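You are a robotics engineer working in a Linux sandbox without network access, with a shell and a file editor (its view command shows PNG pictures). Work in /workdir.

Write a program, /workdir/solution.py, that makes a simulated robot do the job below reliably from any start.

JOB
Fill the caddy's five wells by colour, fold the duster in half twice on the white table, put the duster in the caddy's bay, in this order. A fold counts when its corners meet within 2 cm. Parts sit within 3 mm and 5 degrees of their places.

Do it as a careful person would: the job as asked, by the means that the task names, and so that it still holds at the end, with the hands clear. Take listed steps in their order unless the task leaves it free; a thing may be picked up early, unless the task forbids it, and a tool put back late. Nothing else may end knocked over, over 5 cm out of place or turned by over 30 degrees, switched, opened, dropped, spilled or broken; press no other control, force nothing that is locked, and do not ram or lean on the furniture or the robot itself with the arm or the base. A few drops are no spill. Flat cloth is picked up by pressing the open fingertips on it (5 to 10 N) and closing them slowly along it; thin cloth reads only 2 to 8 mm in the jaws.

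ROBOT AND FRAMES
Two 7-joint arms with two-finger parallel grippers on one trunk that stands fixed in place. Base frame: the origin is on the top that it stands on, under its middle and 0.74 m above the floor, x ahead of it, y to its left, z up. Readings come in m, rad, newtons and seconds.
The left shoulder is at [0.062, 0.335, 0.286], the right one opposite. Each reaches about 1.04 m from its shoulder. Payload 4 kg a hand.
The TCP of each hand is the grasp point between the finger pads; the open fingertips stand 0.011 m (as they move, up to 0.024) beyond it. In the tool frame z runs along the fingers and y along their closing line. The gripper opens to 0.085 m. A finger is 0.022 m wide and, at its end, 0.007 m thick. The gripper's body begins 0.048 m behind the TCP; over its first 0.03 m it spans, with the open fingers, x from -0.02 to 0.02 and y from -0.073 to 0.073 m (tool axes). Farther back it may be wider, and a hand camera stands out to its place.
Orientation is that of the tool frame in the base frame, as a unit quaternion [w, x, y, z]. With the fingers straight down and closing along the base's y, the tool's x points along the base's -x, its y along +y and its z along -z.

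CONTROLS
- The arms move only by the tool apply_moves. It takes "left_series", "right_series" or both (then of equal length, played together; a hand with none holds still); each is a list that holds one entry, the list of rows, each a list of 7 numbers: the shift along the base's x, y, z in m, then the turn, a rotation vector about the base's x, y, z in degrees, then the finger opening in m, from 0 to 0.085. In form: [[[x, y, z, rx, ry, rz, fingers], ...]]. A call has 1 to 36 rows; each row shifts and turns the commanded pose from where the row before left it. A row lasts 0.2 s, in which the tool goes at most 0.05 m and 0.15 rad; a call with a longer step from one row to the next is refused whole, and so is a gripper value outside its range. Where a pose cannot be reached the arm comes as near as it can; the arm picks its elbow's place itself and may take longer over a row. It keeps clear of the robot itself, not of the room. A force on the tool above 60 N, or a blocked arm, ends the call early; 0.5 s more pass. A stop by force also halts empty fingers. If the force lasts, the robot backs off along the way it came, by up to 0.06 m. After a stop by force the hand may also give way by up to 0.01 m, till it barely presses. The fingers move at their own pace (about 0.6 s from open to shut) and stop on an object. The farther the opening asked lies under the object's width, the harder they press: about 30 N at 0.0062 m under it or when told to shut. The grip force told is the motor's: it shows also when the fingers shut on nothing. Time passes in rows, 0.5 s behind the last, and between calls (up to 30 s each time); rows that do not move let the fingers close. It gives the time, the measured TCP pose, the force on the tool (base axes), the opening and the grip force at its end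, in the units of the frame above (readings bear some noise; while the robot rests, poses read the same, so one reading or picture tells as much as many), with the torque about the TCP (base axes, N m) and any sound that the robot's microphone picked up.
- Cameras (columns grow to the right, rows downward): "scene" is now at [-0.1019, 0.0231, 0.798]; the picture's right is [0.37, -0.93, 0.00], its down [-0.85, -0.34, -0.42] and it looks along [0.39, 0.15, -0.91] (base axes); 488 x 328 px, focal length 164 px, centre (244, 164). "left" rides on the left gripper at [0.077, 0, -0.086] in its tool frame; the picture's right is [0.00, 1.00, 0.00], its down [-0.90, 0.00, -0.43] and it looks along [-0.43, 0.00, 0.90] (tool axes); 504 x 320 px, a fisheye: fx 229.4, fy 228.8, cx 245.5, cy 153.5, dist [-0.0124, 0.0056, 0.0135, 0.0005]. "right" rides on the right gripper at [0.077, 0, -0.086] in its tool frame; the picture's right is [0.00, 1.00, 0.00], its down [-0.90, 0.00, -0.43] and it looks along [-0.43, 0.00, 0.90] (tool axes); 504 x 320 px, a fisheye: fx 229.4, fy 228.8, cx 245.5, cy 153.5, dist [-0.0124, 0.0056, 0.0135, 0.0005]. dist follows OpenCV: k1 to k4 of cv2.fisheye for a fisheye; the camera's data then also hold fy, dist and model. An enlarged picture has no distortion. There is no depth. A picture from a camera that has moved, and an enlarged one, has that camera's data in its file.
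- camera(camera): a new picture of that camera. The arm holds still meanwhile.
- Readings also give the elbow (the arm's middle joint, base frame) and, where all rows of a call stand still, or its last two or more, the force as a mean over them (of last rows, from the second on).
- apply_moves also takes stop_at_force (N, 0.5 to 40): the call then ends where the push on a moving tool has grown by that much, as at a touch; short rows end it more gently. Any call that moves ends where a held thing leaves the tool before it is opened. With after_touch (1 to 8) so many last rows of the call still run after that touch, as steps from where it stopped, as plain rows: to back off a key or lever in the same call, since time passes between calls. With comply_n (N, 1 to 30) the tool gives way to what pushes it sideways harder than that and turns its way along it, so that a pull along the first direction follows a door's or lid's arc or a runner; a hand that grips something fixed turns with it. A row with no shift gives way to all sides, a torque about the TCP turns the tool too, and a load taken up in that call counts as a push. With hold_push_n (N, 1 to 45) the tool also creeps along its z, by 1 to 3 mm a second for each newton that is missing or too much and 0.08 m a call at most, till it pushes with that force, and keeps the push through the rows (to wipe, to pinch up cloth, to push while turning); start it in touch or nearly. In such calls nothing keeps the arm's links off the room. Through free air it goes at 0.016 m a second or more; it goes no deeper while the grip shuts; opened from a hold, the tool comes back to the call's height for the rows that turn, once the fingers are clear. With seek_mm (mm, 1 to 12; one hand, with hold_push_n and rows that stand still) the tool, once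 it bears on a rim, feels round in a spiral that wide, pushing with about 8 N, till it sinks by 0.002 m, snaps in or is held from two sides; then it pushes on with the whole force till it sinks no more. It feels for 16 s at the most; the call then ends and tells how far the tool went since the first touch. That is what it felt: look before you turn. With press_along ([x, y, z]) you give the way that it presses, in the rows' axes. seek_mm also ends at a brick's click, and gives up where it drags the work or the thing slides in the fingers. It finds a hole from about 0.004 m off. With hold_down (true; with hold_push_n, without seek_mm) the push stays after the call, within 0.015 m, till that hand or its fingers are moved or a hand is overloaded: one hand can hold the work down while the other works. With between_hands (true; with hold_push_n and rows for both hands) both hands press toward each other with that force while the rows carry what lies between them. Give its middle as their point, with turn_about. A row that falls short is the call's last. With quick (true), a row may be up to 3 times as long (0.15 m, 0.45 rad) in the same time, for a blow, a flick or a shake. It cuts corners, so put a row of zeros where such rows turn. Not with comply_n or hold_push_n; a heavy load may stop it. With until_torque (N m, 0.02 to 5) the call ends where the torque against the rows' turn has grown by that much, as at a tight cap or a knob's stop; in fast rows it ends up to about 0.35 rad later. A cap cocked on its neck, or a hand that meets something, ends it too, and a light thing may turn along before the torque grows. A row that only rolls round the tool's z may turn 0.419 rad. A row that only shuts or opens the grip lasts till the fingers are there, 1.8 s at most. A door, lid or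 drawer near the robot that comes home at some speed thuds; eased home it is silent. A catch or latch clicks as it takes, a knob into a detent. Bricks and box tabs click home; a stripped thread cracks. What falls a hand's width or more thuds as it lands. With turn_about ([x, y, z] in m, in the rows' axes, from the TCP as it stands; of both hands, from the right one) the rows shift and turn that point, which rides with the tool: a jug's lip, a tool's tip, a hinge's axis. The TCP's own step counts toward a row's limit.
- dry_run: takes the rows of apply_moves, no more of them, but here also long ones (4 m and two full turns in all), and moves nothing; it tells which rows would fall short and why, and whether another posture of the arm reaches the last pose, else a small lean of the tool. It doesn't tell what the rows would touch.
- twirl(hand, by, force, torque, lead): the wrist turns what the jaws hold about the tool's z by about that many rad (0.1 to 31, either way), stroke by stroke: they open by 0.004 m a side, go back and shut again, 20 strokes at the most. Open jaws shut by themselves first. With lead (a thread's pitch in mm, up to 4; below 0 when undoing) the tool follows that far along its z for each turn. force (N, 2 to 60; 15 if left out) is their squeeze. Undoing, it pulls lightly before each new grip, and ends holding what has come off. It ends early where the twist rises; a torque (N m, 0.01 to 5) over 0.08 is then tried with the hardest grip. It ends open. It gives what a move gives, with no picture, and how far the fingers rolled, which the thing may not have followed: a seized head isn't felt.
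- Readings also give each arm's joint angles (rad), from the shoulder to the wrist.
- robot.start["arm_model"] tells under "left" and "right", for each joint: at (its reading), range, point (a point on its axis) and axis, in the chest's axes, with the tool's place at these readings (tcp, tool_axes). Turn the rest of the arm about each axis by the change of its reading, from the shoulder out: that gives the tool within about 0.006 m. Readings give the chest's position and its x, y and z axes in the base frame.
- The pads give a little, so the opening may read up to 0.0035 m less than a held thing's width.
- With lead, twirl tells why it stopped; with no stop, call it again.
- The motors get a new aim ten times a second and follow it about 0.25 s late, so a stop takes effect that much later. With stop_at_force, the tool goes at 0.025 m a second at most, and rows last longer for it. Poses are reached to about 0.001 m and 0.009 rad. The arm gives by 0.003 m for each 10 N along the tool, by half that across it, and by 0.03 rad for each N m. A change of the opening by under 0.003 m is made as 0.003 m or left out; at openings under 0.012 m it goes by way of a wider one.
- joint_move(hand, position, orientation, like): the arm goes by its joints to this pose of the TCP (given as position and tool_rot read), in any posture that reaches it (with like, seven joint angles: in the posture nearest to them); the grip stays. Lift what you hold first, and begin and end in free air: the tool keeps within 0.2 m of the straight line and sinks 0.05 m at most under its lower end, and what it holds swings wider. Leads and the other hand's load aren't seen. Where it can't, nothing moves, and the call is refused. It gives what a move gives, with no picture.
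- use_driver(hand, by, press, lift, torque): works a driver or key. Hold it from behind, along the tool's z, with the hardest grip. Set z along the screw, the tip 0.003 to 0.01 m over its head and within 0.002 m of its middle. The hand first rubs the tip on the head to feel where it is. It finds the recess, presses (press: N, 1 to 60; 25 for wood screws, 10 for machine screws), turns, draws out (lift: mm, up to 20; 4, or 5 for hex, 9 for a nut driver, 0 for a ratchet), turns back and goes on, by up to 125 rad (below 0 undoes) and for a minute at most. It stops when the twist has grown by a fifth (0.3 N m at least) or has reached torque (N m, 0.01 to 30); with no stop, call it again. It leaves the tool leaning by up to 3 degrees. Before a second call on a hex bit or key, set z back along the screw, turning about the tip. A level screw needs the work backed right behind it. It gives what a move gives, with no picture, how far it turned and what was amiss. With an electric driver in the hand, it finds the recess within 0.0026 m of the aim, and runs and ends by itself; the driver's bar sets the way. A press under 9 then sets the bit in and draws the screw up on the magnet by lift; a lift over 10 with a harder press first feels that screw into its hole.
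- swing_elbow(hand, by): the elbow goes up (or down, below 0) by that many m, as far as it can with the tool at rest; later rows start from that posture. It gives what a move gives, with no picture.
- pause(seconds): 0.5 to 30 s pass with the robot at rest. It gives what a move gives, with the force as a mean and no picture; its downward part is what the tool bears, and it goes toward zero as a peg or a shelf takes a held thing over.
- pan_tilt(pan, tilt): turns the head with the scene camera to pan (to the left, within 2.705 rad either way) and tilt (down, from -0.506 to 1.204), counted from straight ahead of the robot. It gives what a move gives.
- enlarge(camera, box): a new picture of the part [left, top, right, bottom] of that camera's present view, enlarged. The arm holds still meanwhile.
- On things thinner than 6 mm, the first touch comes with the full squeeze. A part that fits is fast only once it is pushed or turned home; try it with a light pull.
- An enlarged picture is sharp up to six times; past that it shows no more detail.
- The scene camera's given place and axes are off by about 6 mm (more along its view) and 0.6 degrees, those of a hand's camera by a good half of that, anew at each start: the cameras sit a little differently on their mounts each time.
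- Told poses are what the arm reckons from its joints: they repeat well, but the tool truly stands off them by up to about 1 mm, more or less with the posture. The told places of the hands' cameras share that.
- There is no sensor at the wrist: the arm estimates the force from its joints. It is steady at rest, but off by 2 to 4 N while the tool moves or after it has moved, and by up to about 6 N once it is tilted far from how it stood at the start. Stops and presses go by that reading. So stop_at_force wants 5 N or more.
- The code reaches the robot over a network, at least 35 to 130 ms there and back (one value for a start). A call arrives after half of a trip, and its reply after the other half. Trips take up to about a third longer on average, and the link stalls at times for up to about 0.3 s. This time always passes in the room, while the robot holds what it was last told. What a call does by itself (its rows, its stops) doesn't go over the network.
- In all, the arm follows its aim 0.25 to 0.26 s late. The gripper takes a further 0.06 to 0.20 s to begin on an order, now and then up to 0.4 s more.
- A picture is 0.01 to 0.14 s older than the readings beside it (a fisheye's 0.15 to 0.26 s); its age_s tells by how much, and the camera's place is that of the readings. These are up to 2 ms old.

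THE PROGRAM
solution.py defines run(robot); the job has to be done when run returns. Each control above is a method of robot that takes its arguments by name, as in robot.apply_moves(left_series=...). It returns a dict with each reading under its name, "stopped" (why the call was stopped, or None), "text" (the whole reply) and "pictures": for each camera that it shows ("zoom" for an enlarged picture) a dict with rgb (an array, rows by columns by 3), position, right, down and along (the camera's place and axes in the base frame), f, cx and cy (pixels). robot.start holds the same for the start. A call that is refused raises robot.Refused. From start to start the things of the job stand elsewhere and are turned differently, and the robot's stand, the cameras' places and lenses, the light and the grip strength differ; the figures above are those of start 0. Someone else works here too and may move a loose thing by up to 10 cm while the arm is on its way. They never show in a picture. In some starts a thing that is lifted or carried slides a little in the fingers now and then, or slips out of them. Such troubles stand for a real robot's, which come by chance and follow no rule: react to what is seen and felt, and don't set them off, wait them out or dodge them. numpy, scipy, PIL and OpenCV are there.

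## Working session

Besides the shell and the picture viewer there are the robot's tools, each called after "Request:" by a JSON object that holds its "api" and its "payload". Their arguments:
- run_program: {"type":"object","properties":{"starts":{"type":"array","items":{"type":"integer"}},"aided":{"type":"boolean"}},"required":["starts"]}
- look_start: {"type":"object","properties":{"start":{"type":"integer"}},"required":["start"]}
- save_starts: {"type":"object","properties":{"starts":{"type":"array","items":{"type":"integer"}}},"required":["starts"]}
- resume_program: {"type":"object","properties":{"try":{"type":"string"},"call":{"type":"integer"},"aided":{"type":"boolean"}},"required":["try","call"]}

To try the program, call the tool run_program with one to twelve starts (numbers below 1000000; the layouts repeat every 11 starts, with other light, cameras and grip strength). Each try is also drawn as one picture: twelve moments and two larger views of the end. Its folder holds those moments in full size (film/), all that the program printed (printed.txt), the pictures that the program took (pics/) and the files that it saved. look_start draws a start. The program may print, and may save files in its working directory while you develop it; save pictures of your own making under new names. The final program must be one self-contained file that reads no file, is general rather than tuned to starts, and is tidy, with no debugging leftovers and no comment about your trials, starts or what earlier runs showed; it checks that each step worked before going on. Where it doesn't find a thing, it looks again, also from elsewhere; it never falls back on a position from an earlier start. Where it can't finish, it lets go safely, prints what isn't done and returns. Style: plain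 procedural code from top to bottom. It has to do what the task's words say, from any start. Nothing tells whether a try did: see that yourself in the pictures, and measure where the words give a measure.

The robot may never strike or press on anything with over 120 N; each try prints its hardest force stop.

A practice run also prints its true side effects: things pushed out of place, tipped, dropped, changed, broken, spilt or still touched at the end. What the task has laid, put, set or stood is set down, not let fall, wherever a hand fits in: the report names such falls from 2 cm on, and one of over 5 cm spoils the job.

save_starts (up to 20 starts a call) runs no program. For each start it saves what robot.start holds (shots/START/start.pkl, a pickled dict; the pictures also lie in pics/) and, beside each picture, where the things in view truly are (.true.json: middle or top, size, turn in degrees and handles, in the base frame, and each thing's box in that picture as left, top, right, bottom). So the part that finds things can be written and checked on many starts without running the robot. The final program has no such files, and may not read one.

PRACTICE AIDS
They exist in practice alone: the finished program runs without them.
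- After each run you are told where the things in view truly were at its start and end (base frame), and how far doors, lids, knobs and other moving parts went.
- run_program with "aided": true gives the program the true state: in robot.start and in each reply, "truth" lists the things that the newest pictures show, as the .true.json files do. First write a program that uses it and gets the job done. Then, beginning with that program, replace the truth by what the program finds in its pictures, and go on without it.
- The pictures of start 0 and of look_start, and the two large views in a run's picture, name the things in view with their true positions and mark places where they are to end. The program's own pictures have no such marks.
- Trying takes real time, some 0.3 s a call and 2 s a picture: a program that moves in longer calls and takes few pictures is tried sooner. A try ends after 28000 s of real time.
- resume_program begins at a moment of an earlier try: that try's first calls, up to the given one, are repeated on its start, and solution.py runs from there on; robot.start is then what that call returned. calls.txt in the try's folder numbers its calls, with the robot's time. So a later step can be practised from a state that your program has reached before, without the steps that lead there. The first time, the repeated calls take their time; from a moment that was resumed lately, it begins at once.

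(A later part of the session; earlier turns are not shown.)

```bash
cd /workdir; cat src/h_cloth.py
```

```text
# ---------------------------------------------------------------- pinching and laying cloth

# Ways of laying hanging cloth. stops: how far before their end the hands pass, how high, and how far
# they are tipped ahead. The cloth ends from behind to ahead of the hands and half to either side.
KITE = dict(stops=((-0.37, 0.44, 0), (-0.35, 0.4, 0), (0, 0.05, 0)), behind=0.38, ahead=0.03, half=0.07, overhang=-0.06, ease=45)
SHEET = dict(stops=((-0.33, 0.34, 0), (-0.32, 0.31, 0), (-0.265, 0.275, 0), (-0.16, 0.165, 0), (-0.06, 0.065, 0), (0, 0.036, 0)),
             behind=0.285, ahead=0.025, half=0.155, overhang=0.1, ease=30)
STRIP = dict(stops=((-0.2, 0.2, 0), (-0.19, 0.175, 0), (-0.13, 0.145, 0), (-0.07, 0.1, 0), (-0.03, 0.05, 0), (0, 0.032, 0)),
             behind=0.15, ahead=0.01, half=0.155, overhang=0.05, ease=15)
PACK = dict(stops=((-0.23, 0.195, 20), (-0.22, 0.17, 20), (-0.16, 0.14, 25), (-0.1, 0.095, 35), (-0.06, 0.058, 40),
                   (-0.035, 0.041, 45), (0, 0.041, 45)), behind=0.155, ahead=0.01, half=0.08, overhang=0.05, ease=0)
EASINGS = np.array(sorted(itertools.product(range(-30, 31, 10), repeat=2), key=lambda tilt: np.hypot(*tilt)))
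LEEWAY = 0.012 * toward(np.arange(0, 360, 90)).T  # how far from its planned place cloth may come to lie
TIPS = 0.0225  # how far the half-shut fingertips stand beyond the TCP


def fingertips(pose):
    return pose[..., :2] + TIPS * axes_of(pose)[..., :2, 2]


def eased(hand, pose, most):
    """The pose, tilted about the fingertips as little as the arm needs, or None; on the table the jaws stay level."""
    tilts = EASINGS[(np.hypot(*EASINGS.T) <= most) & ((EASINGS[:, 1] == 0) | (pose[2] > 0.045))]
    poses = np.tile(pose, (len(tilts), 1))
    poses[:, 4:6] += tilts
    poses[:, :2] += fingertips(pose) - fingertips(poses)
    poses = poses[posture(hand, poses)[2] > 0.04][:12]
    good = poses[gap_to_robot(hand, poses) > 0.012] if len(poses) else poses
    return good[0] if len(good) else None


def passable(paths, things):
    """Whether the hands can follow the paths, clear of things and of each other."""
    return (all(fits(hand, poses, things, 0.0, 0.005) for hand, poses in paths.items())
            and (len(paths) < 2 or gap_between(paths).min() > 0.005))


def pinch_poses(hand, spot, closing, opening, slack=0):
    """The poses in which the hand can pinch at spot, closing along that heading or slack beside it."""
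    poses = []
    for turn, off in itertools.product((90, -90), sorted({-slack, 0, slack})):
        pose = eased(hand, wound(hand, make_pose(spot, 0.025, closing + turn + off, opening=opening)), 20)
        if pose is not None and fits(hand, np.array([pose, changed(pose, z=0.1)]), obstacles(duster=False), 0.0):
            poses.append(pose)
    return poses


def pinch_choices(*pinches, slack=0):
    """All ways in which the hands can make the pinches (spot, closing, opening), one each."""
    choices = []
    for hands in itertools.permutations(HANDS, len(pinches)):
        poses = [pinch_poses(hand, *pinch, slack) for hand, pinch in zip(hands, pinches)]
        choices += [dict(zip(hands, choice)) for choice in itertools.product(*poses)]
    return [grips for grips in choices if len(grips) < 2 or gap_between(grips).min() > 0.015]


def carried(grips, place, turn, way, tilt, ease):
    """The grips moved as one, their middle to place, turned and tipped; None if they can't get there."""
    middle = np.mean([pose[:3] for pose in grips.values()], axis=0)
    turning = tipping(way, tilt) @ Rotation.from_euler("z", turn, degrees=True).as_matrix()
    moved = {}
    for hand, pose in grips.items():
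        new = oriented(changed(pose, (0, 0, 0, turn), opening=0.0), turning @ axes_of(pose))
        new[:3] = place + turning @ (pose[:3] - middle)
        moved[hand] = eased(hand, new, ease)
        if moved[hand] is None:
            return None
    return moved


def spanned(grips, span):
    """The grips of both hands, moved apart until their fingertips are span from each other."""
    apart = fingertips(grips["left"]) - fingertips(grips["right"])
    shift = (unit(apart) * span - apart) / 2
    return {"left": changed(grips["left"], shift), "right": changed(grips["right"], -shift)}


def in_cloths_way():
    """What the cloth has to keep clear of on the table, as rows (x, y, radius)."""
    things = obstacles(duster=False)
    feet = [[0.01, 0, 0.055]] + [[*shoulder[:2], 0.07] for shoulder in S["shoulder"].values()]
    return np.vstack([feet, things[:, :3] + np.outer(things[:, 3] > 0.1, [0, 0, 0.03])])


def places_to_lay(lay, way):
    """Where the hands may end so that the cloth lies on the open table, and what each place costs."""
    things = in_cloths_way()[:, None]
    middles = np.array(list(itertools.product(np.arange(0.15, 0.5, 0.015), np.arange(-0.24, 0.25, 0.03))))
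    ends = middles + way * (lay["behind"] - lay["ahead"]) / 2
    along, across = (things[..., :2] - ends) @ way, np.abs((things[..., :2] - ends) @ left_of(way))
    good = np.ones(len(ends), bool)
    for behind, gap, overhang in ((lay["behind"], 0.025, -0.008), (-lay["stops"][0][0], 0.0, lay["overhang"])):
        beyond = np.maximum(np.maximum(-behind - along, along - lay["ahead"]), 0)
        good &= (np.hypot(beyond, np.maximum(across - lay["half"], 0)) - things[..., 2]).min(0) > gap
        good &= ends[:, 0] + max(way[0] * lay["ahead"], -way[0] * behind) + lay["half"] * abs(way[1]) < S["edge"] + overhang
    return ends[good], np.linalg.norm(middles[good] - [min(S["edge"] - 0.175, 0.4), 0], axis=1)


def plan_lay(choices, leads, lay, liked, suits=lambda stop, way: True):
    """Picks grips among the choices and the stops by which they lay the cloth on the table, or None.

    leads are the headings, as the cloth is held now, that may go first; liked(grips) are the best to lay along;
    suits(last stop, way) tells whether the work can go on from where the cloth would then lie.
    """
    options = []
    for direction in range(-180, 180, 15):
        ends, costs = places_to_lay(lay, toward(direction))
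        for grips, lead in itertools.product(choices, leads):
            turn = wrap(direction - lead)
            winding = max(abs(pose[3] - bearing(hand, pose)) + 2 * abs(pose[4]) for hand, pose in grips.items())
            cost = 0.0004 * abs(turn) + 0.0002 * winding + 0.002 * np.abs(wrap(direction - np.array(liked(grips)))).min()
            options += [(cost + extra, grips, turn, toward(direction), end) for end, extra in zip(ends, costs)]
    things, top = obstacles(duster=False), lay["stops"][0][1]
    for cost, grips, turn, way, end in sorted(options, key=lambda option: option[0])[:4000]:
        stops = []
        for back, z, tilt in lay["stops"][::-1]:
            stops.insert(0, carried(grips, at(end + back * way, z), turn, way, tilt, lay["ease"]))
            if stops[0] is None:
                break
        else:
            middle = np.mean([pose[:3] for pose in grips.values()], axis=0)
            stops.insert(0, carried(grips, at(middle, max(middle[2], min(top, 0.3))), 0, way, 0, lay["ease"]))
            if stops[0] is not None and suits(stops[-1], way) and passable(together(grips, stops, 0.05), things):
                trace("plan", cost, turn, way, end, {hand: pose[3:6] for hand, pose in grips.items()})
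                return {"grips": grips, "stops": stops, "way": way, "lead": toward(heading(way) - turn)}
    trace("no plan", len(choices), len(options))
    return None


def holding(*hands):
    return all(S["aim"][hand][6] == 0 and width(hand) > 0.0006 for hand in hands)


def touch(grips, seen):
    """Sets the fingertips on the cloth in the poses, if it still lies as seen; tells whether they stand there."""
    for hand, pose in grips.items():
        if not travel(hand, changed(pose, z=0.1), things=obstacles(duster=False)):
            return False
    if not move_together({hand: changed(pose, z=0.075) for hand, pose in grips.items()}) or (seen and not unmoved(seen)):
        return False
    move_together({hand: changed(pose, z=0.045) for hand, pose in grips.items()})
    for hand in grips:
        move(hand, changed(S["aim"][hand], z=0.005), step=0.004, stop_at_force=5)
    return True


def pinch(grips, seen):
    """Pinches the cloth in the poses, if it still lies as seen; tells whether the jaws hold it."""
    if not touch(grips, seen):
        return False
    play({hand: np.array([changed(S["aim"][hand], opening=pose[6] * share) for share in (1, 1, 1, 0.8, 0.6, 0.4, 0)])
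          for hand, pose in grips.items()}, hold_push_n=7, press_along=[0, 0, -1])
    rest()
    trace("pinched", [(hand, measured(hand)[2], width(hand)) for hand in grips])
    return holding(*grips)


def iron(seen, corners):
    """Smooths out what pinches have left in the corners: pressed fingers spread along each diagonal, then across it."""
    def effort(grips):
        return sum(np.abs(pose - S["aim"][hand])[:6] @ [300, 300, 0, 1, 3, 3] for hand, pose in grips.items())

    for inset, turn, slide in ((0.066, 0, 0.036), (0.036, 90, 0.0)):
        spots = [(corner["tip"] + inset * corner["inward"], heading(corner["inward"]) + turn, 0.08) for corner in corners]
        choices = pinch_choices(*spots, slack=20)
        if not choices:
            for corner in corners if len(corners) > 1 and not turn else ():
                iron(seen, [corner])
                park(*HANDS)
            return
        grips = {hand: changed(pose, opening=0.004) for hand, pose in min(choices, key=effort).items()}
        if not touch(grips, None if turn else seen):
            return
        shares = np.append([0] * 4, np.linspace(0, 1, 17))
        play({hand: np.array([changed(S["aim"][hand], -share * slide * corner["inward"], opening=0.004 + 2 * 0.038 * share)
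                              for share in shares]) for hand, corner in zip(grips, corners)}, hold_push_n=10, press_along=[0, 0, -1])
        move_together({hand: changed(S["aim"][hand], z=0.08) for hand in grips})


def turned(points, turn):
    return points @ np.array([toward(turn), toward(turn + 90)])


def slide(seen, corners, suits):
    """Slides the folded duster under pressed fingers to the nearest place whose corners suit; gives its turn, or None."""
    middle, things = corners.mean(0), in_cloths_way()

    def moved(place, turn, share=1.0):
        return middle + share * (place - middle) + turned(corners - middle, share * turn)

    def clear(tips):
        return tips[:, 0].max() < S["edge"] - 0.015 and all(
            (to_segment(things[:, :2], a, b) - things[:, 2]).min() > 0 for a, b in zip(tips, np.roll(tips, 1, axis=0)))

    places = np.array(list(itertools.product(np.arange(0.2, 0.5, 0.02), np.arange(-0.21, 0.28, 0.03))))
    for place, turn in sorted(itertools.product(places, range(-180, 180, 15)),
                              key=lambda goal: np.linalg.norm(goal[0] - middle) + 0.001 * abs(goal[1])):
        if not (all(clear(moved(place, turn, share)) for share in (1, 0.8, 0.6))
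                and all(suits(moved(place, turn) + shift) for shift in LEEWAY)):
            continue
        for hand in sorted(HANDS, key=lambda hand: abs(np.linalg.norm(S["shoulder"][hand][:2] - (place + middle) / 2) - 0.42)):
            yaw = heading((place + middle) / 2 - S["shoulder"][hand][:2])
            start, end = make_pose(middle, 0.02, yaw - turn / 2, opening=0.08), make_pose(place, 0.02, yaw + turn / 2, opening=0.08)
            if passable({hand: line(start, end)}, obstacles(duster=False)):
                trace("slide", hand, middle, place, turn)
                if not touch({hand: start}, seen):
                    return 0
                start = S["aim"][hand]
                play({hand: np.vstack([start, line(start, changed(end, z=start[2]), 0.012, 5.5)])}, hold_push_n=5, press_along=[0, 0, -1])
                move(hand, changed(S["aim"][hand], z=0.09))
                return S["aim"][hand][3] - start[3]
    return None


def follow(plan):
    """Lifts the cloth and lays it by the plan; tells whether it is still held at the end."""
    done = move_together(*plan["stops"][:2], step=0.025)
    rest()
    done = done and holding(*plan["grips"]) and move_together(*plan["stops"][2:], step=0.018)
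    rest()
    trace("laid", done, [width(hand) for hand in plan["grips"]])
    return done and holding(*plan["grips"])


def let_go(*hands, opening=0.022):
    """Opens the jaws and draws the hands back along their fingers."""
    play({hand: np.array([changed(S["aim"][hand], opening=max(opening, S["aim"][hand][6]))] * 3) for hand in hands})
    move_together({hand: changed(S["aim"][hand], -0.07 * axes_of(S["aim"][hand])[:, 2]) for hand in hands})


def kite_headings(grips):
    return [90 if "left" in grips else -90]


def put_down():
    """Gets the duster out of the hands, laid on the table, and the arms out of the way."""
    rest()
    held = sorted((hand for hand in HANDS if holding(hand)), key=lambda hand: S["aim"][hand][0])
    for hand in HANDS:
        now = S["aim"][hand]
        if hand not in held[:1] and now[2] < 0.35:
            let_go(hand)
        elif hand not in held[:1]:
            grip(hand, 0.03)
    if held:
        hand = held[0]
        if S["aim"][hand][2] > 0.07:
            park(other(hand))
            plan = plan_lay([{hand: S["aim"][hand]}], range(0, 360, 45), KITE, kite_headings)
            if plan is None or not follow(plan):
                move(hand, changed(S["aim"][hand], z=0.06), stop_at_force=10)
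        let_go(hand)
    park(*HANDS)
```

```bash
cd /workdir; cat src/i_fold.py
```

```text
# ---------------------------------------------------------------- spreading and folding the duster

def corner_pinch(corner):
    """The pinch that takes a corner: along its diagonal, as far in as it lies smooth."""
    inset = np.clip(corner["depth"] - 0.012, 0.032, 0.042)
    return corner["tip"] + inset * corner["inward"], heading(corner["inward"]), 0.04


def ranked_corners(seen):
    corners = [corner for corner in find_corners(seen) if corner["clear"] > 0.8 and corner["depth"] > 0.021]
    trace("corners", [(corner["tip"], corner["clear"], corner["bare"], corner["depth"]) for corner in corners])
    return sorted(corners, key=lambda corner: -corner["clear"] - 0.15 * corner["bare"] - 4 * min(corner["depth"], 0.05))


def rim_spots(seen):
    """Places all round the duster's outline that can stand in for corners, the farthest out first."""
    outline, middle = outline_of(seen)[0], seen["places"][seen["patch"]].mean(0)
    spots = []
    for tip in sorted(outline, key=lambda tip: -np.linalg.norm(tip - middle)):
        if all(np.linalg.norm(tip - spot["tip"]) > 0.06 for spot in spots):
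            near = seen["places"][seen["patch"] & (np.linalg.norm(seen["places"] - tip, axis=2) < 0.04)]
            spots.append({"tip": tip, "inward": unit(near.mean(0) - tip), "depth": 0.0})
    return spots


def neighbours(a, b):
    """Whether two corners lie as the ends of one outstretched edge do."""
    edge = b["tip"] - a["tip"]
    turns = np.array([wrap(heading(a["inward"]) - heading(edge)), -wrap(heading(b["inward"]) - heading(-edge))])
    return 0.26 < np.linalg.norm(edge) < 0.325 and np.abs(turns - 45 * np.sign(turns[0])).max() < 30


def stretch():
    """Draws the hands apart until the cloth between them is just taut."""
    def span():
        return np.linalg.norm(fingertips(S["aim"]["left"]) - fingertips(S["aim"]["right"]))

    before, stop = span(), spanned(S["aim"], 0.3)
    if span() < 0.3 and passable(together(S["aim"], [stop]), obstacles(duster=False)):
        move_together(stop, step=0.0025, stop_at_force=5)
        move_together(spanned(S["aim"], span() - 0.01))
    trace("stretched", before, span())


def lay_by_corners(seen, a, b):
    """Takes two neighbouring corners, lets the duster hang from them and draws it out flat; tells if it tried."""
    lead = heading(b["tip"] - a["tip"]) - 90 * np.sign(left_of(b["tip"] - a["tip"]) @ (a["inward"] + b["inward"]))
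    for slack in (0, 22, 45):
        plan = plan_lay(pinch_choices(corner_pinch(a), corner_pinch(b), slack=slack), [lead], SHEET, lambda grips: [0, 180])
        if plan:
            if pinch(plan["grips"], seen) and follow(plan):
                let_go(*HANDS, opening=0.035)
            return True
    return False


def take_second_corner(hand, spots, seen):
    """With one corner in the hand, takes one of the spots with the other and lays the duster by both."""
    held = S["aim"][hand]
    for spot in spots:
        choices = [{hand: held, other(hand): pose} for pose in pinch_poses(other(hand), *corner_pinch(spot))]
        across = heading(spot["tip"] - held[:2]) + 90
        plan = plan_lay([grips for grips in choices if gap_between(grips).min() > 0.01], [across, across + 180], SHEET, lambda grips: [0])
        if plan:
            if pinch({other(hand): plan["grips"][other(hand)]}, seen) and move_together(*plan["stops"][:2], step=0.025):
                stretch()
                plan = plan_lay([dict(S["aim"])], [heading(plan["way"])], SHEET, lambda grips: [heading(plan["way"])]) or plan
                if holding(*HANDS) and follow(plan):
                    let_go(*HANDS, opening=0.035)
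            return True
    return False


def draw_out(seen, corner):
    """Lifts the duster by one corner and draws it out long, till a neighbouring corner shows; tells if it tried."""
    plan = plan_lay(pinch_choices(corner_pinch(corner)), [heading(-corner["inward"])], KITE, kite_headings)
    if plan is None or not pinch(plan["grips"], seen):
        return plan is not None
    hand, = plan["grips"]
    for turns in ((180, 135, -135), (90, -90), ()):
        if plan is None or not follow(plan):
            break
        seen, held = see_duster(0.006), S["aim"][hand]
        spots = ranked_corners(seen) + ([] if turns else rim_spots(seen))
        spots = [spot for spot in spots if 0.17 < np.linalg.norm(spot["tip"] - held[:2]) < 0.3]
        if take_second_corner(hand, spots, seen) or not turns:
            break
        plan = plan_lay([{hand: held}], heading(plan["way"]) + np.array(turns), KITE, kite_headings)
    return True


def spread(seen, skip):
    """Makes one move toward a flat duster: by two corners if they show, else by one, passing over the skip best."""
    corners = ranked_corners(seen)
    pairs = [pair for pair in itertools.combinations(corners, 2) if neighbours(*pair)]
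    pairs.sort(key=lambda pair: -min(corner["depth"] + 0.1 * corner["clear"] for corner in pair))
    spots = corners + rim_spots(seen)
    if not (any(lay_by_corners(seen, *pair) for pair in pairs)
            or any(draw_out(seen, spot) for spot in spots[skip:] + spots[:skip])):
        raise Stuck("the duster can't be pinched where it lies")


def corners_ahead(corners, a, b, lead):
    """Those of the corners that lie flat, half a side along lead from the ends a and b of a crease."""
    found = [[corner for corner in corners if corner["bare"] > 0.5 and corner["inward"] @ unit(edge["inward"] - lead) > 0.9
              and np.linalg.norm(edge["spot"] + SIDE / 2 * lead - corner["tip"]) < 0.03] for edge in (a, b)]
    return [near[0] for near in found if near]


def plan_first_fold(seen):
    """The plan to lift a flat duster by the middles of two facing edges and lay it doubled, its best half below; or None."""
    def leaves_room(stop, way):
        middle, half = np.mean([pose[:2] for pose in stop.values()], axis=0) + 0.01 * way, SIDE / 2 * left_of(way)
        strip = middle + np.array([-half, half, half - SIDE / 2 * way, -half - SIDE / 2 * way])
        return all(ridge_choices(strip + shift) for shift in LEEWAY)

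    creases = creases_of(seen)
    corners = find_corners(seen) if creases else []
    back = 180
    ways = [(corners_ahead(corners, a, b, toward(lead)), a, b, lead) for a, b in creases
            for lead in heading(b["spot"] - a["spot"]) + np.array([90, -90])]
    for below, a, b, lead in sorted(ways, key=lambda way: abs(wrap(way[3] - back)) - 360 * len(way[0])):
        choices = pinch_choices(*((edge["spot"] + 0.016 * edge["inward"], lead, 0.04) for edge in (a, b)))
        plan = plan_lay(choices, [lead], STRIP, lambda grips: [back], leaves_room)
        if plan:
            trace("below", len(below))
            return dict(plan, stops=[spanned(stop, SIDE - 0.035) for stop in plan["stops"]], below=below)
    return None


def first_fold(seen, plan):
    """Makes the first fold; gives the way that its back faces, or None."""
    if pinch(plan["grips"], seen) and follow(plan):
        let_go(*HANDS)
        return {"way": plan["way"]}
    return None


def open_corners(corners):
    """The two corners of the doubled duster at which its own corners lie."""
    return [{"tip": corners[k], "inward": unit(unit(corners[k - 1] - corners[k]) + unit(corners[k - 3] - corners[k]))} for k in (2, 3)]


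def ridge_grips(hand, corners):
    """Poses for the second fold: hand pinches the folded edge and lifts it, the other takes the ridge's open end and levels it."""
    middle = (corners[0] + corners[1]) / 2
    out = unit(middle - (corners[2] + corners[3]) / 2)
    pinching = wound(hand, make_pose(middle - 0.0055 * out, 0.027, heading(out), 10, opening=0.045))
    lifted = changed(pinching, z=0.097, opening=0.0)
    taking = wound(other(hand), make_pose(pinching[:2] - 0.133 * out, 0.039, heading(-out), 26, opening=0.055))
    level = make_pose(pinching[:2] - 0.133 * out, 0.077, taking[3], 7, opening=0.0)
    return pinching, lifted, taking, level


def ridge_choices(corners):
    """For each hand that can raise the ridge, where both hands then hold it."""
    things, choices = obstacles(duster=False), []
    for hand in HANDS:
        pinching, lifted, taking, level = ridge_grips(hand, corners)
        if passable({hand: np.array([pinching, lifted, lifted]), other(hand): np.array([changed(level, z=0.15), taking, level])}, things):
            choices.append({hand: lifted, other(hand): level})
    return choices


def plan_second_fold(corners):
    leads = heading(corners[1] - corners[0]) + np.array([0, 180])
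    choices = ridge_choices(corners)
    return plan_lay(choices, leads, PACK, lambda grips: [90 if S["near"] == "left" else -90]) if choices else None


def second_fold(seen, corners, plan):
    """Raises a ridge across the doubled duster, takes both its ends and lays it fourfold.

    Gives the way that its back faces and which of the back's corners is the closed one, or None.
    """
    hand = next(iter(plan["grips"]))
    pinching, lifted, taking, level = ridge_grips(hand, corners)
    if not (pinch({hand: pinching}, seen) and move(hand, lifted, step=0.01) and clamp(other(hand), taking)):
        return None
    if holding(*HANDS) and move(other(hand), level, step=0.012) and follow(plan):
        let_go(*HANDS)
        move_together(plan["stops"][1], step=0.04)
        return {"way": plan["way"], "closed": int(plan["lead"] @ (corners[1] - corners[0]) < 0)}
    return None


def neat(seen, way, folds):
    """The corners of the duster, its back facing way, if it lies neatly folded that many times; else None."""
    corners = folded_corners(seen, way)
    if corners is None:
        return None
    sides = sides_of(corners)
    trace("neat", folds, sides, share_open(seen))
    over = sides - np.array([SIDE / folds, SIDE / 2] * 2)
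    return corners if -0.025 < over.min() and over.max() < 0.02 else None


# ---------------------------------------------------------------- into the bay

# Ways into the bay: how far past its middle the hand goes, how high, and how much of its tip ahead it has.
# The first draws the pack along the table, the second up over the table's rear edge, the third lowers it in.
DRAWN = ((-0.17, 0.04, 1), (-0.135, 0.058, 1), (-0.08, 0.058, 1), (-0.02, 0.058, 1), (0.03, 0.045, 1), (0.07, 0.042, 1))
HAULED = ((-0.05, 0.2, 1), (-0.05, 0.115, 1), (0.0, 0.07, 1))
LOWERED = ((-0.1, 0.215, 0), (-0.085, 0.18, 0), (-0.04, 0.145, 0.3), (0.01, 0.09, 0.8), (0.045, 0.05, 1), (0.075, 0.042, 1))
TABLE_DEPTH = 0.68
CLAMP_TILT, CLAMP_OFF = 50, 0.016  # how far the hand that clamps the pack is tipped, and how far off its middle it holds


def clamp(hand, pose):
    """Slides the open jaws along the fingers over the raised layers and shuts them; tells whether they hold."""
    if not (travel(hand, changed(pose, -0.08 * axes_of(pose)[:, 2]), things=obstacles(duster=False)) and move(hand, pose, step=0.012)):
        return False
    play({hand: np.array([changed(pose, opening=opening) for opening in np.linspace(pose[6], 0, 5)])})
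    rest()
    trace("clamp", width(hand), width(other(hand)))
    return holding(hand)


def hand_over_grips(corner, along, out):
    """The poses in which the far hand can lift the pack's closed corner and the near hand clamp its back."""
    near, far = S["near"], other(S["near"])
    diagonal, things = unit(along - out), obstacles(duster=False)
    for side in (0, 180):
        upright = wound(near, make_pose(corner + 0.074 * along, 0.04, heading(along) + side, opening=0.036))
        pose = eased(near, oriented(upright, tipping(out, CLAMP_TILT) @ axes_of(upright)), 20)
        for lifting in [] if pose is None else pinch_poses(far, corner + 0.018 * diagonal, heading(diagonal) + 90, 0.036):
            paths = {near: np.array([changed(pose, -0.08 * axes_of(pose)[:, 2]), pose]),
                     far: np.array([changed(lifting, z=0.095, opening=0.0)] * 2)}
            if toward(lifting[3]) @ diagonal < 0 and passable(paths, things):
                yield {far: lifting, near: pose}


def ways_into_bay(start, out, safe):
    """The ways to try for a pack held at start, its back facing out: (way, profile, turn, whether it hangs)."""
    middle, axes = bay_frame()
    tall = obstacles(duster=False)
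    tall = tall[tall[:, 3] > 0.03]
    free = (to_segment(tall[:, :2], start, middle) - tall[:, 2]).min(initial=1) > SIDE / 4 + 0.015
    brink = S["edge"] - TABLE_DEPTH - middle[0]
    ways = []
    for way in sorted([*axes, *-axes], key=lambda way: -way @ middle):
        turn = wrap(heading(way) - heading(out))
        if free and abs(turn) < 25 and unit(middle + DRAWN[0][0] * way - start) @ way > 0.94:
            ways.append((0, way, DRAWN, turn, False))
        if way[0] > 0.95 and -0.25 < brink < -0.11:
            ways.append((1, way, tuple((brink + a, z, share) for a, z, share in HAULED) + DRAWN[2:], turn, True))
        if not safe:
            ways += [(2, way, LOWERED, turn, True), (3, way, LOWERED, turn + 180, True)]
    return [way[1:] for way in sorted(ways, key=lambda way: way[0])]


def plan_into_bay(corners, closed, safe=True):
    """The grips and stops that bring the pack into the bay, or None; with safe only by ways on which it always trails."""
    hand, middle, things = S["near"], bay_frame()[0], obstacles(duster=False)
    corner, along, out = corners[closed], unit(corners[1 - closed] - corners[closed]), -left_of(unit(corners[1] - corners[0]))
    ways = ways_into_bay(corner + SIDE / 4 * along, out, safe)
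    choices = list(hand_over_grips(corner, along, out)) if ways else []
    for (way, profile, turn, hangs), tilt, grips in itertools.product(ways, (CLAMP_TILT, 35, 20, 10), choices):
        held = grips[hand]
        upright = {hand: make_pose(held, held[2], held[3] + wrap(2 * (heading(along) - held[3])) / 2)}
        line_in = middle + CLAMP_OFF * toward(heading(along) + turn)
        for whole in (turn, turn - 360 * np.sign(turn)) if hangs else (turn,):
            tilts = [share * np.interp(a, (-0.08, 0.03), (CLAMP_TILT, tilt)) for a, _, share in profile]
            marks = [(at(line_in + way * (a - 0.00025 * (CLAMP_TILT - tipped)), z), whole, tipped) for (a, z, _), tipped in zip(profile, tilts)]
            if not hangs:
                marks = [(held[:3] * (1 - t) + marks[0][0] * t, turn * t, CLAMP_TILT) for t in (0.15, 0.3, 0.5, 0.75)] + marks
            stops = [carried(upright, place, turned, way, tipped, 30) for place, turned, tipped in marks]
            if None not in stops and passable(together(stops[0], stops[1:]), things):
                return {"grips": grips, "stops": stops, "way": way, "tilt": tilt,
                        "hanging": hangs and carried(upright, at(held[:2] - 0.04 * out, 0.185), 0, out, 20, 30)}
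    return None


def put_in_bay(seen, plan):
    """Takes all four layers of the pack's back and draws it into the bay; gives the way that its back faces, or None."""
    near, far = S["near"], other(S["near"])
    trace("bay plan", plan["way"], plan["tilt"], plan["grips"], plan["hanging"], [stop[near][3:6] for stop in plan["stops"]])
    if not (pinch({far: plan["grips"][far]}, seen) and move(far, changed(S["aim"][far], z=0.095), step=0.008)
            and clamp(near, plan["grips"][near])):
        return None
    let_go(far, opening=0.03)
    park(far)
    if plan["hanging"]:
        things = obstacles(duster=False)
        things[:, 2] += 0.06 * (things[:, 3] < 0.15)
        if not (move_together(plan["hanging"], step=0.015)
                and travel(near, plan["stops"][0][near], load=0.17, least=0.2, step=0.025, things=things)):
            return None
    if not move_together(*plan["stops"], step=0.018):
        return None
    let_go(near)
    return {"way": plan["way"]}


def fold_duster():
    S["heap"] = np.zeros((0, 4))
    folds, laid, spreads, ironed = 0, None, 0, False
    for _ in range(30):
        put_down()
        seen = see_duster(0.002 + 0.003 * folds)
        corners = neat(seen, laid["way"], folds) if folds else None
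        if corners is None:
            folds, plan = 0, plan_first_fold(seen)
            if plan is None:
                spread(seen, spreads // 4)
                spreads, ironed = spreads + 1, False
                continue
        else:
            planner = plan_second_fold if folds == 1 else lambda tips: plan_into_bay(tips, laid["closed"])
            plan = planner(corners)
            turn = None if plan else slide(seen, corners, ridge_choices if folds == 1 else planner)
            if turn is not None:
                laid["way"] = turned(laid["way"], turn)
                continue
            plan = plan or (folds == 2 and plan_into_bay(corners, laid["closed"], safe=False))
            if not plan:
                raise Stuck("the arms have no room to go on with the folded duster")
        rough = [] if ironed or folds == 2 else open_corners(corners) if folds else plan["below"]
        if rough:
            iron(seen, rough)
            ironed = True
            continue
        done = first_fold(seen, plan) if folds == 0 else second_fold(seen, corners, plan) if folds == 1 else put_in_bay(seen, plan)
        if done:
            folds, laid, ironed = folds + 1, done, False
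        if folds == 3:
            view(S["near"], at(bay_frame()[0], 0), 0.33, 10, (0, 30, -30, 60, -60))
            pic = look(S["near"], around(bay_frame()[0], 0.15))
            neat(map_duster(pic, around(bay_frame()[0], 0.12)[:, :2], 0.012), laid["way"], 2)
            put_down()
            return
    raise Stuck("the duster is not folded and in the bay")
```

```bash
cd /workdir; cat src/g_duster.py src/z_run.py src/c_see.py src/d_table.py
```

```text
# ---------------------------------------------------------------- seeing the duster

SIDE = 0.309
FINE = 0.001


def left_of(way):
    return np.array([-way[1], way[0]])


def duster_patch(pic, places, z):
    """Which of the places belong to the largest orange patch on the table."""
    orange = (from_above(pic, colour_map(pic, "orange"), places, z) > 0.5) & (places[..., 0] < S["edge"] + 0.01)
    labels, count = ndimage.label(orange)
    if not count:
        return orange
    return ndimage.binary_fill_holes(labels == 1 + np.argmax(np.bincount(labels[orange])[1:]))


def map_duster(pic, spots, z):
    """What the picture shows round the spots, seen from above: places, the duster's patch and its shade."""
    low, high = spots.min(0) - 0.04, spots.max(0) + 0.04
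    places = np.dstack(np.meshgrid(np.arange(low[0], high[0], FINE), np.arange(low[1], high[1], FINE), indexing="ij"))
    shade = np.log(from_above(pic, pic["balanced"][..., 1], places, z, 1.0) + 0.02).astype(np.float32)
    return {"pic": pic, "places": places, "patch": duster_patch(pic, places, z), "shade": shade}


def see_duster(z=0.002):
    """Maps the duster with the head's camera, or with a hand's where that can't see it."""
    for hand, place in [("scene", None)] + [(h, (0.2, y)) for y in (0, 0.3, -0.3) for h in HANDS]:
        if hand == "scene" or view(hand, at(place, 0), 0.45, 10, (0, 40, -40)):
            wide = look(hand, [[x, y, 0] for x in (-0.15, 0.65) for y in (-0.6, 0.6)] if hand == "scene" else None)
            spots = MAP[duster_patch(wide, MAP, z)]
            if len(spots) > 50:
                close = look(hand, [around(spot, 0.03, z, z) for spot in spots[::5]])
                return map_duster(close, spots, z)
    raise Stuck("the duster was not found on the table")


def nudged(image, shift):
    """The map as seen shift (in cells) further on."""
    return cv2.warpAffine(image, np.array([[1, 0, -shift[1]], [0, 1, -shift[0]]], float), image.shape[::-1],
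                          borderMode=cv2.BORDER_REPLICATE)


def along_line(image, way, first, last):
    """The map's mean from first to last cells along way."""
    steps = np.arange(first, last + 1, 2)
    return sum(nudged(image, way * step) for step in steps) / len(steps)


def read_map(seen, image, spots):
    return ndimage.map_coordinates(image, np.moveaxis((spots - seen["places"][0, 0]) / FINE, -1, 0), order=1, mode="nearest")


def free_depth(seen, tip, inward):
    """How far in from a corner's tip the cloth lies smooth."""
    depths = np.arange(0.018, 0.08, 0.002)
    spots = tip + depths[:, None, None] * inward + np.linspace(-0.006, 0.006, 5)[:, None] * left_of(inward)
    shade = read_map(seen, ndimage.gaussian_filter(seen["shade"], 1.5), spots)
    rough = np.abs(shade - np.median(shade[:4])).max(1) > 0.2
    return depths[np.argmax(rough)] if rough.any() else depths[-1]


def find_corners(seen):
    """The duster's corners that show, where two dark hems end at a right angle, the clearest first."""
    shade, patch = ndimage.gaussian_filter(seen["shade"], 0.8), seen["patch"].astype(np.float32)
    turns = np.arange(0, 360, 10)
    arms = np.zeros((2, len(turns)) + patch.shape, np.float32)
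    for k, turn in enumerate(turns):
        way = toward(turn)
        across = left_of(way) * 5.5
        inner, outer = nudged(shade, across) - shade, nudged(shade, -across) - shade
        hem = np.clip(np.minimum(np.minimum(inner, outer + 0.08), 0.95 - inner) / 0.28, 0, 1) * patch * nudged(patch, across)
        for side, sign in enumerate((1, -1)):
            beyond = along_line(hem, sign * way, -15, -7)
            arms[side, (k + side * 18) % 36] = along_line(hem, sign * way, 7, 25) - 0.5 * beyond
    scores = np.array([np.minimum(arms[0], np.roll(arms[1], -spread, axis=0)) - 0.04 * abs(spread - 9) for spread in (8, 9, 10)])
    best = scores.max((0, 1))
    corners = []
    for i, j in np.argwhere((best == ndimage.maximum_filter(best, 21)) & (best > 0.45)):
        spread, k = np.unravel_index(np.argmax(scores[:, :, i, j]), scores.shape[:2])
        inward = toward(turns[k] + 40 + 5 * spread)
        tip = seen["places"][i, j] - 0.0035 * inward
        outside = np.round([i, j] + 11 * toward(heading(inward) + np.array([-110, 110, 180])).T).astype(int)
        bare = 1 - patch[tuple(np.clip(outside, 0, np.array(patch.shape) - 1).T)].mean()
        if all(np.linalg.norm(tip - corner["tip"]) > 0.01 for corner in corners):
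            corners.append({"tip": tip, "inward": inward, "clear": best[i, j], "bare": bare, "depth": free_depth(seen, tip, inward)})
    return sorted(corners, key=lambda corner: -corner["clear"])


def outline_of(seen):
    """The points of the duster's outline, the way into the cloth at each, and which lie on the dark hem."""
    contours, _ = cv2.findContours(seen["patch"].astype(np.uint8), cv2.RETR_EXTERNAL, cv2.CHAIN_APPROX_NONE)
    outline = seen["places"][0, 0] + max(contours, key=len)[:, 0, ::-1] * FINE
    inward = toward(heading((np.roll(outline, -8, axis=0) - np.roll(outline, 8, axis=0)).T) + 90).T
    shades = [read_map(seen, seen["shade"], outline + depth * inward) for depth in (0.002, 0.01)]
    return outline, inward, ndimage.median_filter(shades[1] - shades[0], 9, mode="wrap") > 0.22


def four_corners(seen, hemmed=False):
    """Where the sides of a four-sided patch meet, anticlockwise: the tip and the ways to the next and the last corner.

    With hemmed, only the hem counts as a side. A corner whose sides don't show is None.
    """
    outline, inward, hem = outline_of(seen)
    box = cv2.boxPoints(cv2.minAreaRect((outline * 1000).astype(np.float32))).astype(float) / 1000
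    box = box[np.argsort(heading((box - box.mean(0)).T))]
    corners = []
    for k, rough in enumerate(box):
        sides, lines = [box[k - 3] - rough, box[k - 1] - rough], []
        for side, across in (sides, sides[::-1]):
            along, off = (outline - rough) @ unit(side), (outline - rough) @ unit(across)
            near = (along > 0.025) & (along < 0.48 * np.linalg.norm(side)) & (off < 0.045) & (inward @ unit(across) > 0.9)
            points = outline[near & (hem | (not hemmed))]
            if len(points) > 0.14 * np.linalg.norm(side) / FINE:
                fit = cv2.fitLine((points * 1000).astype(np.float32), cv2.DIST_HUBER, 0, 0.01, 0.01).ravel().astype(float)
                lines.append((fit[:2] * np.sign(fit[:2] @ side), fit[2:] / 1000))
        if len(lines) < 2 or abs(lines[0][0] @ lines[1][0]) > 0.4:
            corners.append(None)
            continue
        tip = np.linalg.solve([left_of(way) for way, _ in lines], [left_of(way) @ point for way, point in lines])
        corners.append({"tip": tip, "ways": [way for way, _ in lines]})
    return corners


def edge_middles(seen):
    """For each edge of a duster that lies nearly flat, its middle and the way in from there, or None.

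    The middle is measured from each corner from which the hem runs smooth, with no second layer near.
    """
    outline, inward, hem = outline_of(seen)
    corners, middles = four_corners(seen, hemmed=True), []
    shade, steps = ndimage.gaussian_filter(seen["shade"], 2), np.arange(0.075, 0.246, 0.004)
    for k in range(4):
        marks = []
        for corner, side in ((corners[k], 0), (corners[k - 3], 1)):
            if corner is not None:
                way = corner["ways"][side]
                spots, across = corner["tip"] + steps[:, None] * way, left_of(way) * (1 - 2 * side)
                half = spots[steps < 0.19]
                if (read_map(seen, seen["patch"] * 1.0, spots + 0.02 * across).min() > 0.5
                        and np.linalg.norm(half[:, None] - outline[hem], axis=2).min(1).max() < 0.009
                        and np.ptp(read_map(seen, shade, half + 0.018 * across)) < 0.3):
                    marks.append(corner["tip"] + SIDE / 2 * way)
        if not marks or np.linalg.norm(marks[0] - marks[-1]) > 0.018:
            middles.append(None)
            continue
        near = np.argsort(np.linalg.norm(outline - np.mean(marks, axis=0), axis=1))[:30]
        middles.append({"spot": outline[near].mean(0), "inward": unit(inward[near].mean(0)), "marks": len(marks)})
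    return middles


def creases_of(seen):
    """The pairs of facing edge middles by which the duster can be folded, the surest first."""
    middles = edge_middles(seen)
    pairs = [(a, b) for a, b in zip(middles, middles[2:])
             if a and b and 0.28 < np.linalg.norm(a["spot"] - b["spot"]) < 0.32 and a["inward"] @ b["inward"] < -0.95]
    return sorted(pairs, key=lambda pair: abs(pair[0]["inward"][0]) - pair[0]["marks"] - pair[1]["marks"])


def sides_of(corners):
    return np.linalg.norm(np.roll(corners, -1, axis=0) - corners, axis=1)


def share_open(seen):
    return seen["patch"].sum() * (FINE / SIDE) ** 2


def unmoved(seen):
    """Whether the head's camera shows no cloth beside the place where the duster was seen."""
    if seen["pic"]["camera"] != "scene":
        return True
    spots = seen["places"][seen["patch"]][::400]
    places = square(spots.mean(0), 0.33, 0.002)
    pic = look("scene", [around(spot, 0.07) for spot in spots])
    now, before = (from_above(p, colour_map(p, "orange"), places, 0.002) > 0.5 for p in (pic, seen["pic"]))
    value = from_above(pic, pic["hsv"][..., 2], places, 0.002)
    now &= value > 0.5 * np.median(value[before])
    new = now & ~ndimage.binary_dilation(before, iterations=2) & (places[..., 0] < S["edge"] - 0.005)
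    new &= ndimage.binary_propagation(now & before, mask=now)
    trace("unmoved", new.sum(), now.sum())
    return new.sum() < 60


def folded_corners(seen, way):
    """The corners of the folded duster, anticlockwise, first the two of the side that faces way; None if it isn't four-sided."""
    corners = four_corners(seen)
    if None in corners:
        return None
    tips = np.array([corner["tip"] for corner in corners])
    return np.roll(tips, -np.argmax((tips + np.roll(tips, -1, axis=0)) @ way), axis=0)


# ---------------------------------------------------------------- the job

def begin(robot):
    start = robot.start
    S.clear()
    S.update(robot=robot, now=start, aim={}, shoulder={}, lens={}, white={}, wells={}, loose={}, filled=set(),
             mount={camera: np.zeros(6) for camera in HANDS + ("scene",)},
             tall=np.zeros((0, 4)), heap=np.zeros((0, 4)))
    S["ruled out"] = []
    for hand in HANDS:
        joints = np.array(start["arm_model"][hand]["point"]) + start["chest position"]
        S["shoulder"][hand] = at(joints[0], joints[1, 2])
        S["aim"][hand] = make_pose((0, 0), 0, 0)
        resync(hand)
        S["lens"][hand] = prepare(start["pictures"][hand], hand)
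        S["lens"][hand].update(tcp=np.array(start[hand + "_position"]), tool=measured_axes(hand))
    S["white"].clear()


def run(robot):
    begin(robot)
    try:
        for hand in HANDS:
            now = S["aim"][hand]
            move(hand, changed(now, z=0.39))
            park(hand)
        S["now"] = robot.pan_tilt(pan=0.0, tilt=1.2)
        S["lens"]["scene"] = look("scene")
        table = look("scene", [[x, y, 0] for x in (-0.2, 0.8) for y in (-0.75, 0.75)])
        survey_table(table)
        locate_caddy()
        trace("wells", S["wells"])
        calibrate_on_wells()
        trace("wells", S["wells"], S["mount"][S["near"]])
        survey(PARTS)
        calibrate_on_parts()
        survey_table(table)
        fill_wells()
        park(S["near"])
        dump("wells")
        fold_duster()
    except Stuck as trouble:
        print("Not done:", trouble)
# ---------------------------------------------------------------- cameras and colours

HUES = {"purple": 262, "yellow": 49, "green": 130, "red": 0, "blue": 220, "orange": 25}
HUE_SPREAD = {"purple": 22, "yellow": 12, "green": 35, "red": 12, "blue": 18, "orange": 14}


def camera_pose(pic):
    """Place and axes (rows: right, down, along) of a picture's camera, with its mount's correction."""
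    axes = np.array([pic["right"], pic["down"], pic["along"]], float)
    fix = S["mount"][pic["camera"]]
    return pic["position"] + fix[:3] @ axes, Rotation.from_rotvec(fix[3:]).as_matrix() @ axes


def bend(pic, theta):
    k = pic["dist"]
    t2 = theta * theta
    return theta * (1 + t2 * (k[0] + t2 * (k[1] + t2 * (k[2] + t2 * k[3]))))


def project(pic, points):
    """Pixels (column, row) of points given in the base frame."""
    place, axes = pic["pose"]
    c = (np.asarray(points, float) - place) @ axes.T
    if pic.get("model") == "fisheye":
        r = np.hypot(c[..., 0], c[..., 1]) + 1e-12
        scale = bend(pic, np.minimum(np.arctan2(r, c[..., 2]), 1.5)) / r
    else:
        scale = 1 / np.maximum(c[..., 2], 1e-6)
    return c[..., :2] * scale[..., None] * [pic["f"], pic.get("fy", pic["f"])] + pic["middle"]


def rays(pic, pixels):
    """Unit directions in the base frame of the lines of sight through pixels."""
    m = (np.asarray(pixels, float) - pic["middle"]) / [pic["f"], pic.get("fy", pic["f"])]
    r = np.linalg.norm(m, axis=-1) + 1e-12
    theta = np.arctan(r)
    if pic.get("model") == "fisheye":
        theta = r.copy()
        for _ in range(6):
            theta = theta * r / bend(pic, theta)
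    d = np.concatenate([m * (np.sin(theta) / r)[..., None], np.cos(theta)[..., None]], axis=-1)
    return d @ pic["pose"][1]


def on_level(pic, pixels, z):
    """Where the lines of sight through pixels meet the level z."""
    d, place = rays(pic, pixels), pic["pose"][0]
    return place + d * ((z - place[2]) / np.minimum(d[..., 2], -1e-3))[..., None]


def sample(image, pixels, outside=0.0):
    return ndimage.map_coordinates(image, [pixels[..., 1], pixels[..., 0]], order=1, cval=outside)


def prepare(pic, camera):
    """Adds to a picture its corrected pose and its white-balanced hue, saturation and value."""
    pic = dict(pic, camera=camera, middle=np.array([pic["cx"], pic["cy"]]) - 0.5)
    pic["pose"] = camera_pose(pic)
    rgb = cv2.GaussianBlur(pic["rgb"].astype(np.float32), (0, 0), 0.6) + 1
    top = rgb.max(2)
    pale = 1 - rgb.min(2) / top < 0.25
    if camera not in S["white"] and pale.sum() > 500:
        white = np.median(rgb[pale & (top >= np.percentile(top[pale], 60))], axis=0)
        S["white"][camera] = white / white.mean()
    pic["balanced"] = (rgb / S["white"].get(camera, 1.0) / 255).astype(np.float32)
    pic["hsv"] = cv2.cvtColor(pic["balanced"], cv2.COLOR_RGB2HSV)
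    return pic


def colour_map(pic, colour):
    """How much each pixel is of the colour, from 0 to 1."""
    if colour not in pic:
        h, s, v = np.moveaxis(pic["hsv"], 2, 0)
        near = np.clip(2.5 * (1.2 - np.abs(wrap(h - HUES[colour])) / HUE_SPREAD[colour]), 0, 1)
        pale = {"orange": 0.42, "yellow": 0.3, "green": 0.1}.get(colour, 0.17)
        dark = 0.14 if colour == "yellow" else 0.06
        pic[colour] = near * np.clip((s - pale) / 0.17, 0, 1) * np.clip((v - dark) / 0.06, 0, 1)
    return pic[colour]


def look(camera, points=None):
    """A new picture; with points, an enlarged one of the part of the view that holds them."""
    if points is None:
        return prepare(S["robot"].camera(camera=camera)["pictures"][camera], camera)
    lens = S["lens"][camera]
    place, axes = camera_pose(lens)
    if camera != "scene":
        turn = measured_axes(camera) @ lens["tool"].T
        place, axes = S["now"][camera + "_position"] + turn @ (place - lens["tcp"]), axes @ turn.T
    pixels = project(dict(lens, pose=(place, axes)), np.reshape(points, (-1, 3)))
    size = np.array(lens["rgb"].shape[1::-1])
    low, high = np.clip(pixels.min(0), 0, size - 40), np.clip(pixels.max(0), 40, size)
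    middle, half = (low + high) / 2, np.maximum(high - low, 40) / 2
    box = np.concatenate([np.maximum(middle - half, 0), np.minimum(middle + half, size)])
    reply = S["robot"].enlarge(camera=camera, box=[int(round(edge)) for edge in box])
    return prepare(reply["pictures"]["zoom"], camera)


def around(xy, reach, low=0.0, high=0.0):
    """Points on the rims of an upright cylinder."""
    ring = np.asarray(xy)[:2] + reach * toward(np.arange(0, 360, 15)).T
    return np.array([at(p, z) for z in (low, high) for p in ring])


def from_above(pic, image, places, z=0.0, outside=0.0):
    """What image shows at places (an array of x, y) on the level z."""
    points = np.concatenate([places, np.full(places.shape[:-1] + (1,), z)], axis=-1)
    return sample(image, project(pic, points), outside)


def square(middle, reach, cell):
    steps = np.arange(-reach, reach + cell / 2, cell)
    return np.dstack(np.meshgrid(middle[0] + steps, middle[1] + steps, indexing="ij"))


def climb(score, start, steps):
    """The parameters near start at which score is highest."""
    start, steps = np.asarray(start, float), np.asarray(steps, float)
    simplex = np.vstack([np.zeros(len(start)), np.eye(len(start))])
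    best = optimize.minimize(lambda u: -score(start + u * steps), simplex[0], method="Nelder-Mead",
                             options={"initial_simplex": simplex, "xatol": 0.02, "fatol": 1e-3})
    return start + best.x * steps, -best.fun


def calibrate(camera, sightings):
    """Corrects a camera's mount from sightings (picture, pixel, key, z, place or None)."""
    keys = sorted({key for _, _, key, _, place in sightings if place is None})
    first = [next(on_level(p, pixel, z)[:2] for p, pixel, k, z, _ in sightings if k == key) for key in keys]
    prior = np.array([0.006] * 3 + [0.01] * 3) * (1.0 if camera == "scene" else 0.6)

    def misses(u):
        S["mount"][camera] = u[:6]
        out = [u[:6] / prior]
        for pic, pixel, key, z, place in sightings:
            pic["pose"] = camera_pose(pic)
            place = u[6:].reshape(-1, 2)[keys.index(key)] if place is None else place
            out.append((on_level(pic, pixel, z)[:2] - place) / 0.0007)
        return np.concatenate(out)

    start = np.concatenate([S["mount"][camera]] + first)
    best = optimize.least_squares(misses, start, loss="soft_l1" if keys else "cauchy", f_scale=3.0, x_scale=0.001).x
    misses(best)
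    return dict(zip(keys, best[6:].reshape(-1, 2)))


def view(hand, target, distance, slant, turns):
    """Brings the hand's camera to look at target, slant off the vertical, from the first turn that fits."""
    outward = heading(np.asarray(target[:2]) - S["shoulder"][hand][:2])
    for turn in turns:
        pose = make_pose((0, 0), 0, outward + turn, slant - 18.0)
        eye = target + distance * at(toward(pose[3]) * np.sin(np.radians(slant)), np.cos(np.radians(slant)))
        pose[:3] = eye - axes_of(pose) @ [0.077, 0, -0.086]
        pose = wound(hand, pose)
        if fits(hand, pose, obstacles(), gap=0.02):
            park(other(hand))
            if travel(hand, pose):
                rest()
                return True
    return False


# ---------------------------------------------------------------- the table and what stands on it

LEAFLET = (0.42, 0.134, 0.265)  # the length of its sloping face, how far back the top edge is, and how high


def obstacles(but=None, duster=True):
    """What the tools have to keep clear of, as rows (x, y, radius, height)."""
    rows = [S["tall"], S["heap"]] if duster else [S["tall"]]
    if S["wells"]:
        rows.append(bay_walls())
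    for part in PARTS:
        colour = part["colour"]
        if colour in S["wells"]:
            top = WELL_FLOOR + part["height"] if colour in S["filled"] else WELL_TOP
            rows.append([[*S["wells"][colour], part["radius"] + 0.005, top]])
        if colour in S["loose"] and colour != but:
            foot, axis = S["loose"][colour]
            top = part["height"] if axis[2] > 0.7 else 2 * part["radius"]
            rows.append([[*(foot + axis * part["height"] * t)[:2], part["radius"], top] for t in (0, 0.5, 1)])
    return np.vstack(rows)


def note_heap(pic):
    """Notes where the duster lies, as a thing to keep clear of."""
    cells = MAP[::2, ::2]
    seen = from_above(pic, colour_map(pic, "orange"), cells, 0.025) > 0.5
    places = cells[seen & (cells[..., 0] > -0.1) & (cells[..., 0] < 0.55) & (np.abs(cells[..., 1]) < 0.45)]
    S["heap"] = np.column_stack([places, np.full(len(places), 0.012), np.full(len(places), 0.075)])


def on_leaflet(stands, spots):
    """Points of the leaflet's face for its stands (x, y, heading); spots are (across, up), 0 to 1 on the face."""
    stands = np.atleast_2d(stands)
    front = toward(stands[:, 2]).T[:, None]
    across, up = spots[:, :1] - 0.5, spots[:, 1:]
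    flat = stands[:, None, :2] + front * LEAFLET[1] * (0.5 - up) + front[..., ::-1] * [-1, 1] * LEAFLET[0] * across
    return np.concatenate([flat, np.broadcast_to(LEAFLET[2] * up, flat.shape[:2] + (1,))], axis=2)


def find_leaflet(pic, value):
    """Where the leaflet stands (x, y, the heading of its face), by its print and then by its outline."""
    paper = ndimage.grey_closing(value, 9)
    plain = ndimage.minimum_filter(pic["hsv"][..., 1], 9) < 0.13
    printed = (paper - value > 0.1 * paper) & (paper > 0.78) & plain & (ndimage.maximum_filter(colour_map(pic, "orange"), 7) < 0.3)
    dense = np.clip(ndimage.uniform_filter(printed.astype(float), 11) / 0.15, 0, 1)
    inside = np.array(list(itertools.product(np.linspace(0.06, 0.94, 7), np.linspace(0.1, 0.9, 4))))
    rim = np.array([spot for t in np.linspace(0.04, 0.96, 16) for spot in ((t, 0), (t, 1), (0, t), (1, t))])
    outward = ((rim == 1) * 1.0 - (rim == 0)) / [LEAFLET[0], LEAFLET[2]]

    def shown(image, stands, spots):
        return sample(image, project(pic, on_leaflet(stands, spots)))

    def edges(stand):
        steps = [shown(value, stand, rim + outward * d) for d in (-0.004, 0.004)]
        return np.sqrt(np.minimum(np.abs(steps[0] - steps[1]), 0.25)).mean()

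    stands = np.array([(x, y, turn + 180 * (x > 0.2)) for x in np.arange(-0.25, 0.56, 0.02)
                       for y in np.arange(-0.7, 0.71, 0.03) for turn in range(-56, 57, 8)])
    scores = shown(dense, stands, inside).mean(1) - shown(dense, stands, (rim + 0.04 * outward)[::5]).mean(1)
    rough = stands[np.argmax(scores)]
    near = rough + list(itertools.product(np.arange(-0.03, 0.031, 0.006), np.arange(-0.04, 0.041, 0.008), range(-8, 9, 2)))
    stand, clear = climb(edges, max(near, key=edges), [0.003, 0.004, 1])
    trace("leaflet", rough, scores.max(), stand, clear)
    return stand if scores.max() > 0.35 else None


def survey_table(pic):
    """Finds the table's far edge, a wall behind it if there is one, and the standing leaflet."""
    pic["pose"] = camera_pose(pic)
    note_heap(pic)
    places = np.dstack(np.meshgrid(np.arange(0.1, 0.85, 0.0025), np.arange(-0.25, 0.25, 0.0025), indexing="ij"))
    x = places[..., 0]
    saturation, value = (from_above(pic, pic["hsv"][..., k], places) for k in (1, 2))
    white = np.median(value[(x < 0.35) & (saturation < 0.15)])
    duster = (from_above(pic, colour_map(pic, "orange"), places) > 0.3) & (x < 0.4)
    top = ((saturation < 0.15) & (value > 0.7 * white) | duster).mean(1)
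    S["edge"] = x[np.argmax((top < 0.4) & (x[:, 0] > 0.3)), 0] - 0.005

    board = ndimage.grey_closing(value, 9)
    wall = (board - value > 0.13 * board)[(x > S["edge"] + 0.1) & (value > 0)].mean() > 0.03
    rows = [[S["edge"] + 0.015, y, 0.015, 1.0] for y in np.arange(-0.9, 0.9, 0.02)] if wall else []
    S["wall"], S["leaflet"] = wall, find_leaflet(pic, pic["hsv"][..., 2] / white)
    if S["leaflet"] is not None:
        spots = np.array(list(itertools.product(np.linspace(0, 1, 22), np.linspace(-0.04, 1, 14))))
        spots = np.vstack([spots, [(t, up) for t in np.linspace(0, 1, 22) for up in (1.2, 1.4)]])
        rows += [[x, y, 0.006, min(z + 0.02, 0.275)] for x, y, z in on_leaflet(S["leaflet"], spots)[0]]
    S["tall"] = np.reshape(rows, (-1, 4))
    trace("table", S["edge"], wall)


def drop_risk(poses, load):
    """What a slip on this way would cost: falls from high up, near an edge or onto other things."""
    xy = poses[:, :2]
    things = obstacles()
    things = things[things[:, 3] < 0.5]
    beside = (np.linalg.norm(xy[:, None] - things[:, :2], axis=2) - things[:, 2]).min(1)
    brink = 0 if S["wall"] else np.clip((xy[:, 0] - S["edge"] + 0.14) / 0.1, 0, 2) ** 2
    fall = poses[:, 2] - load
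    return np.sum(fall * 25 + np.clip(1 - beside / 0.06, 0, 1) * 3 + brink * (2 + fall * 60))
```

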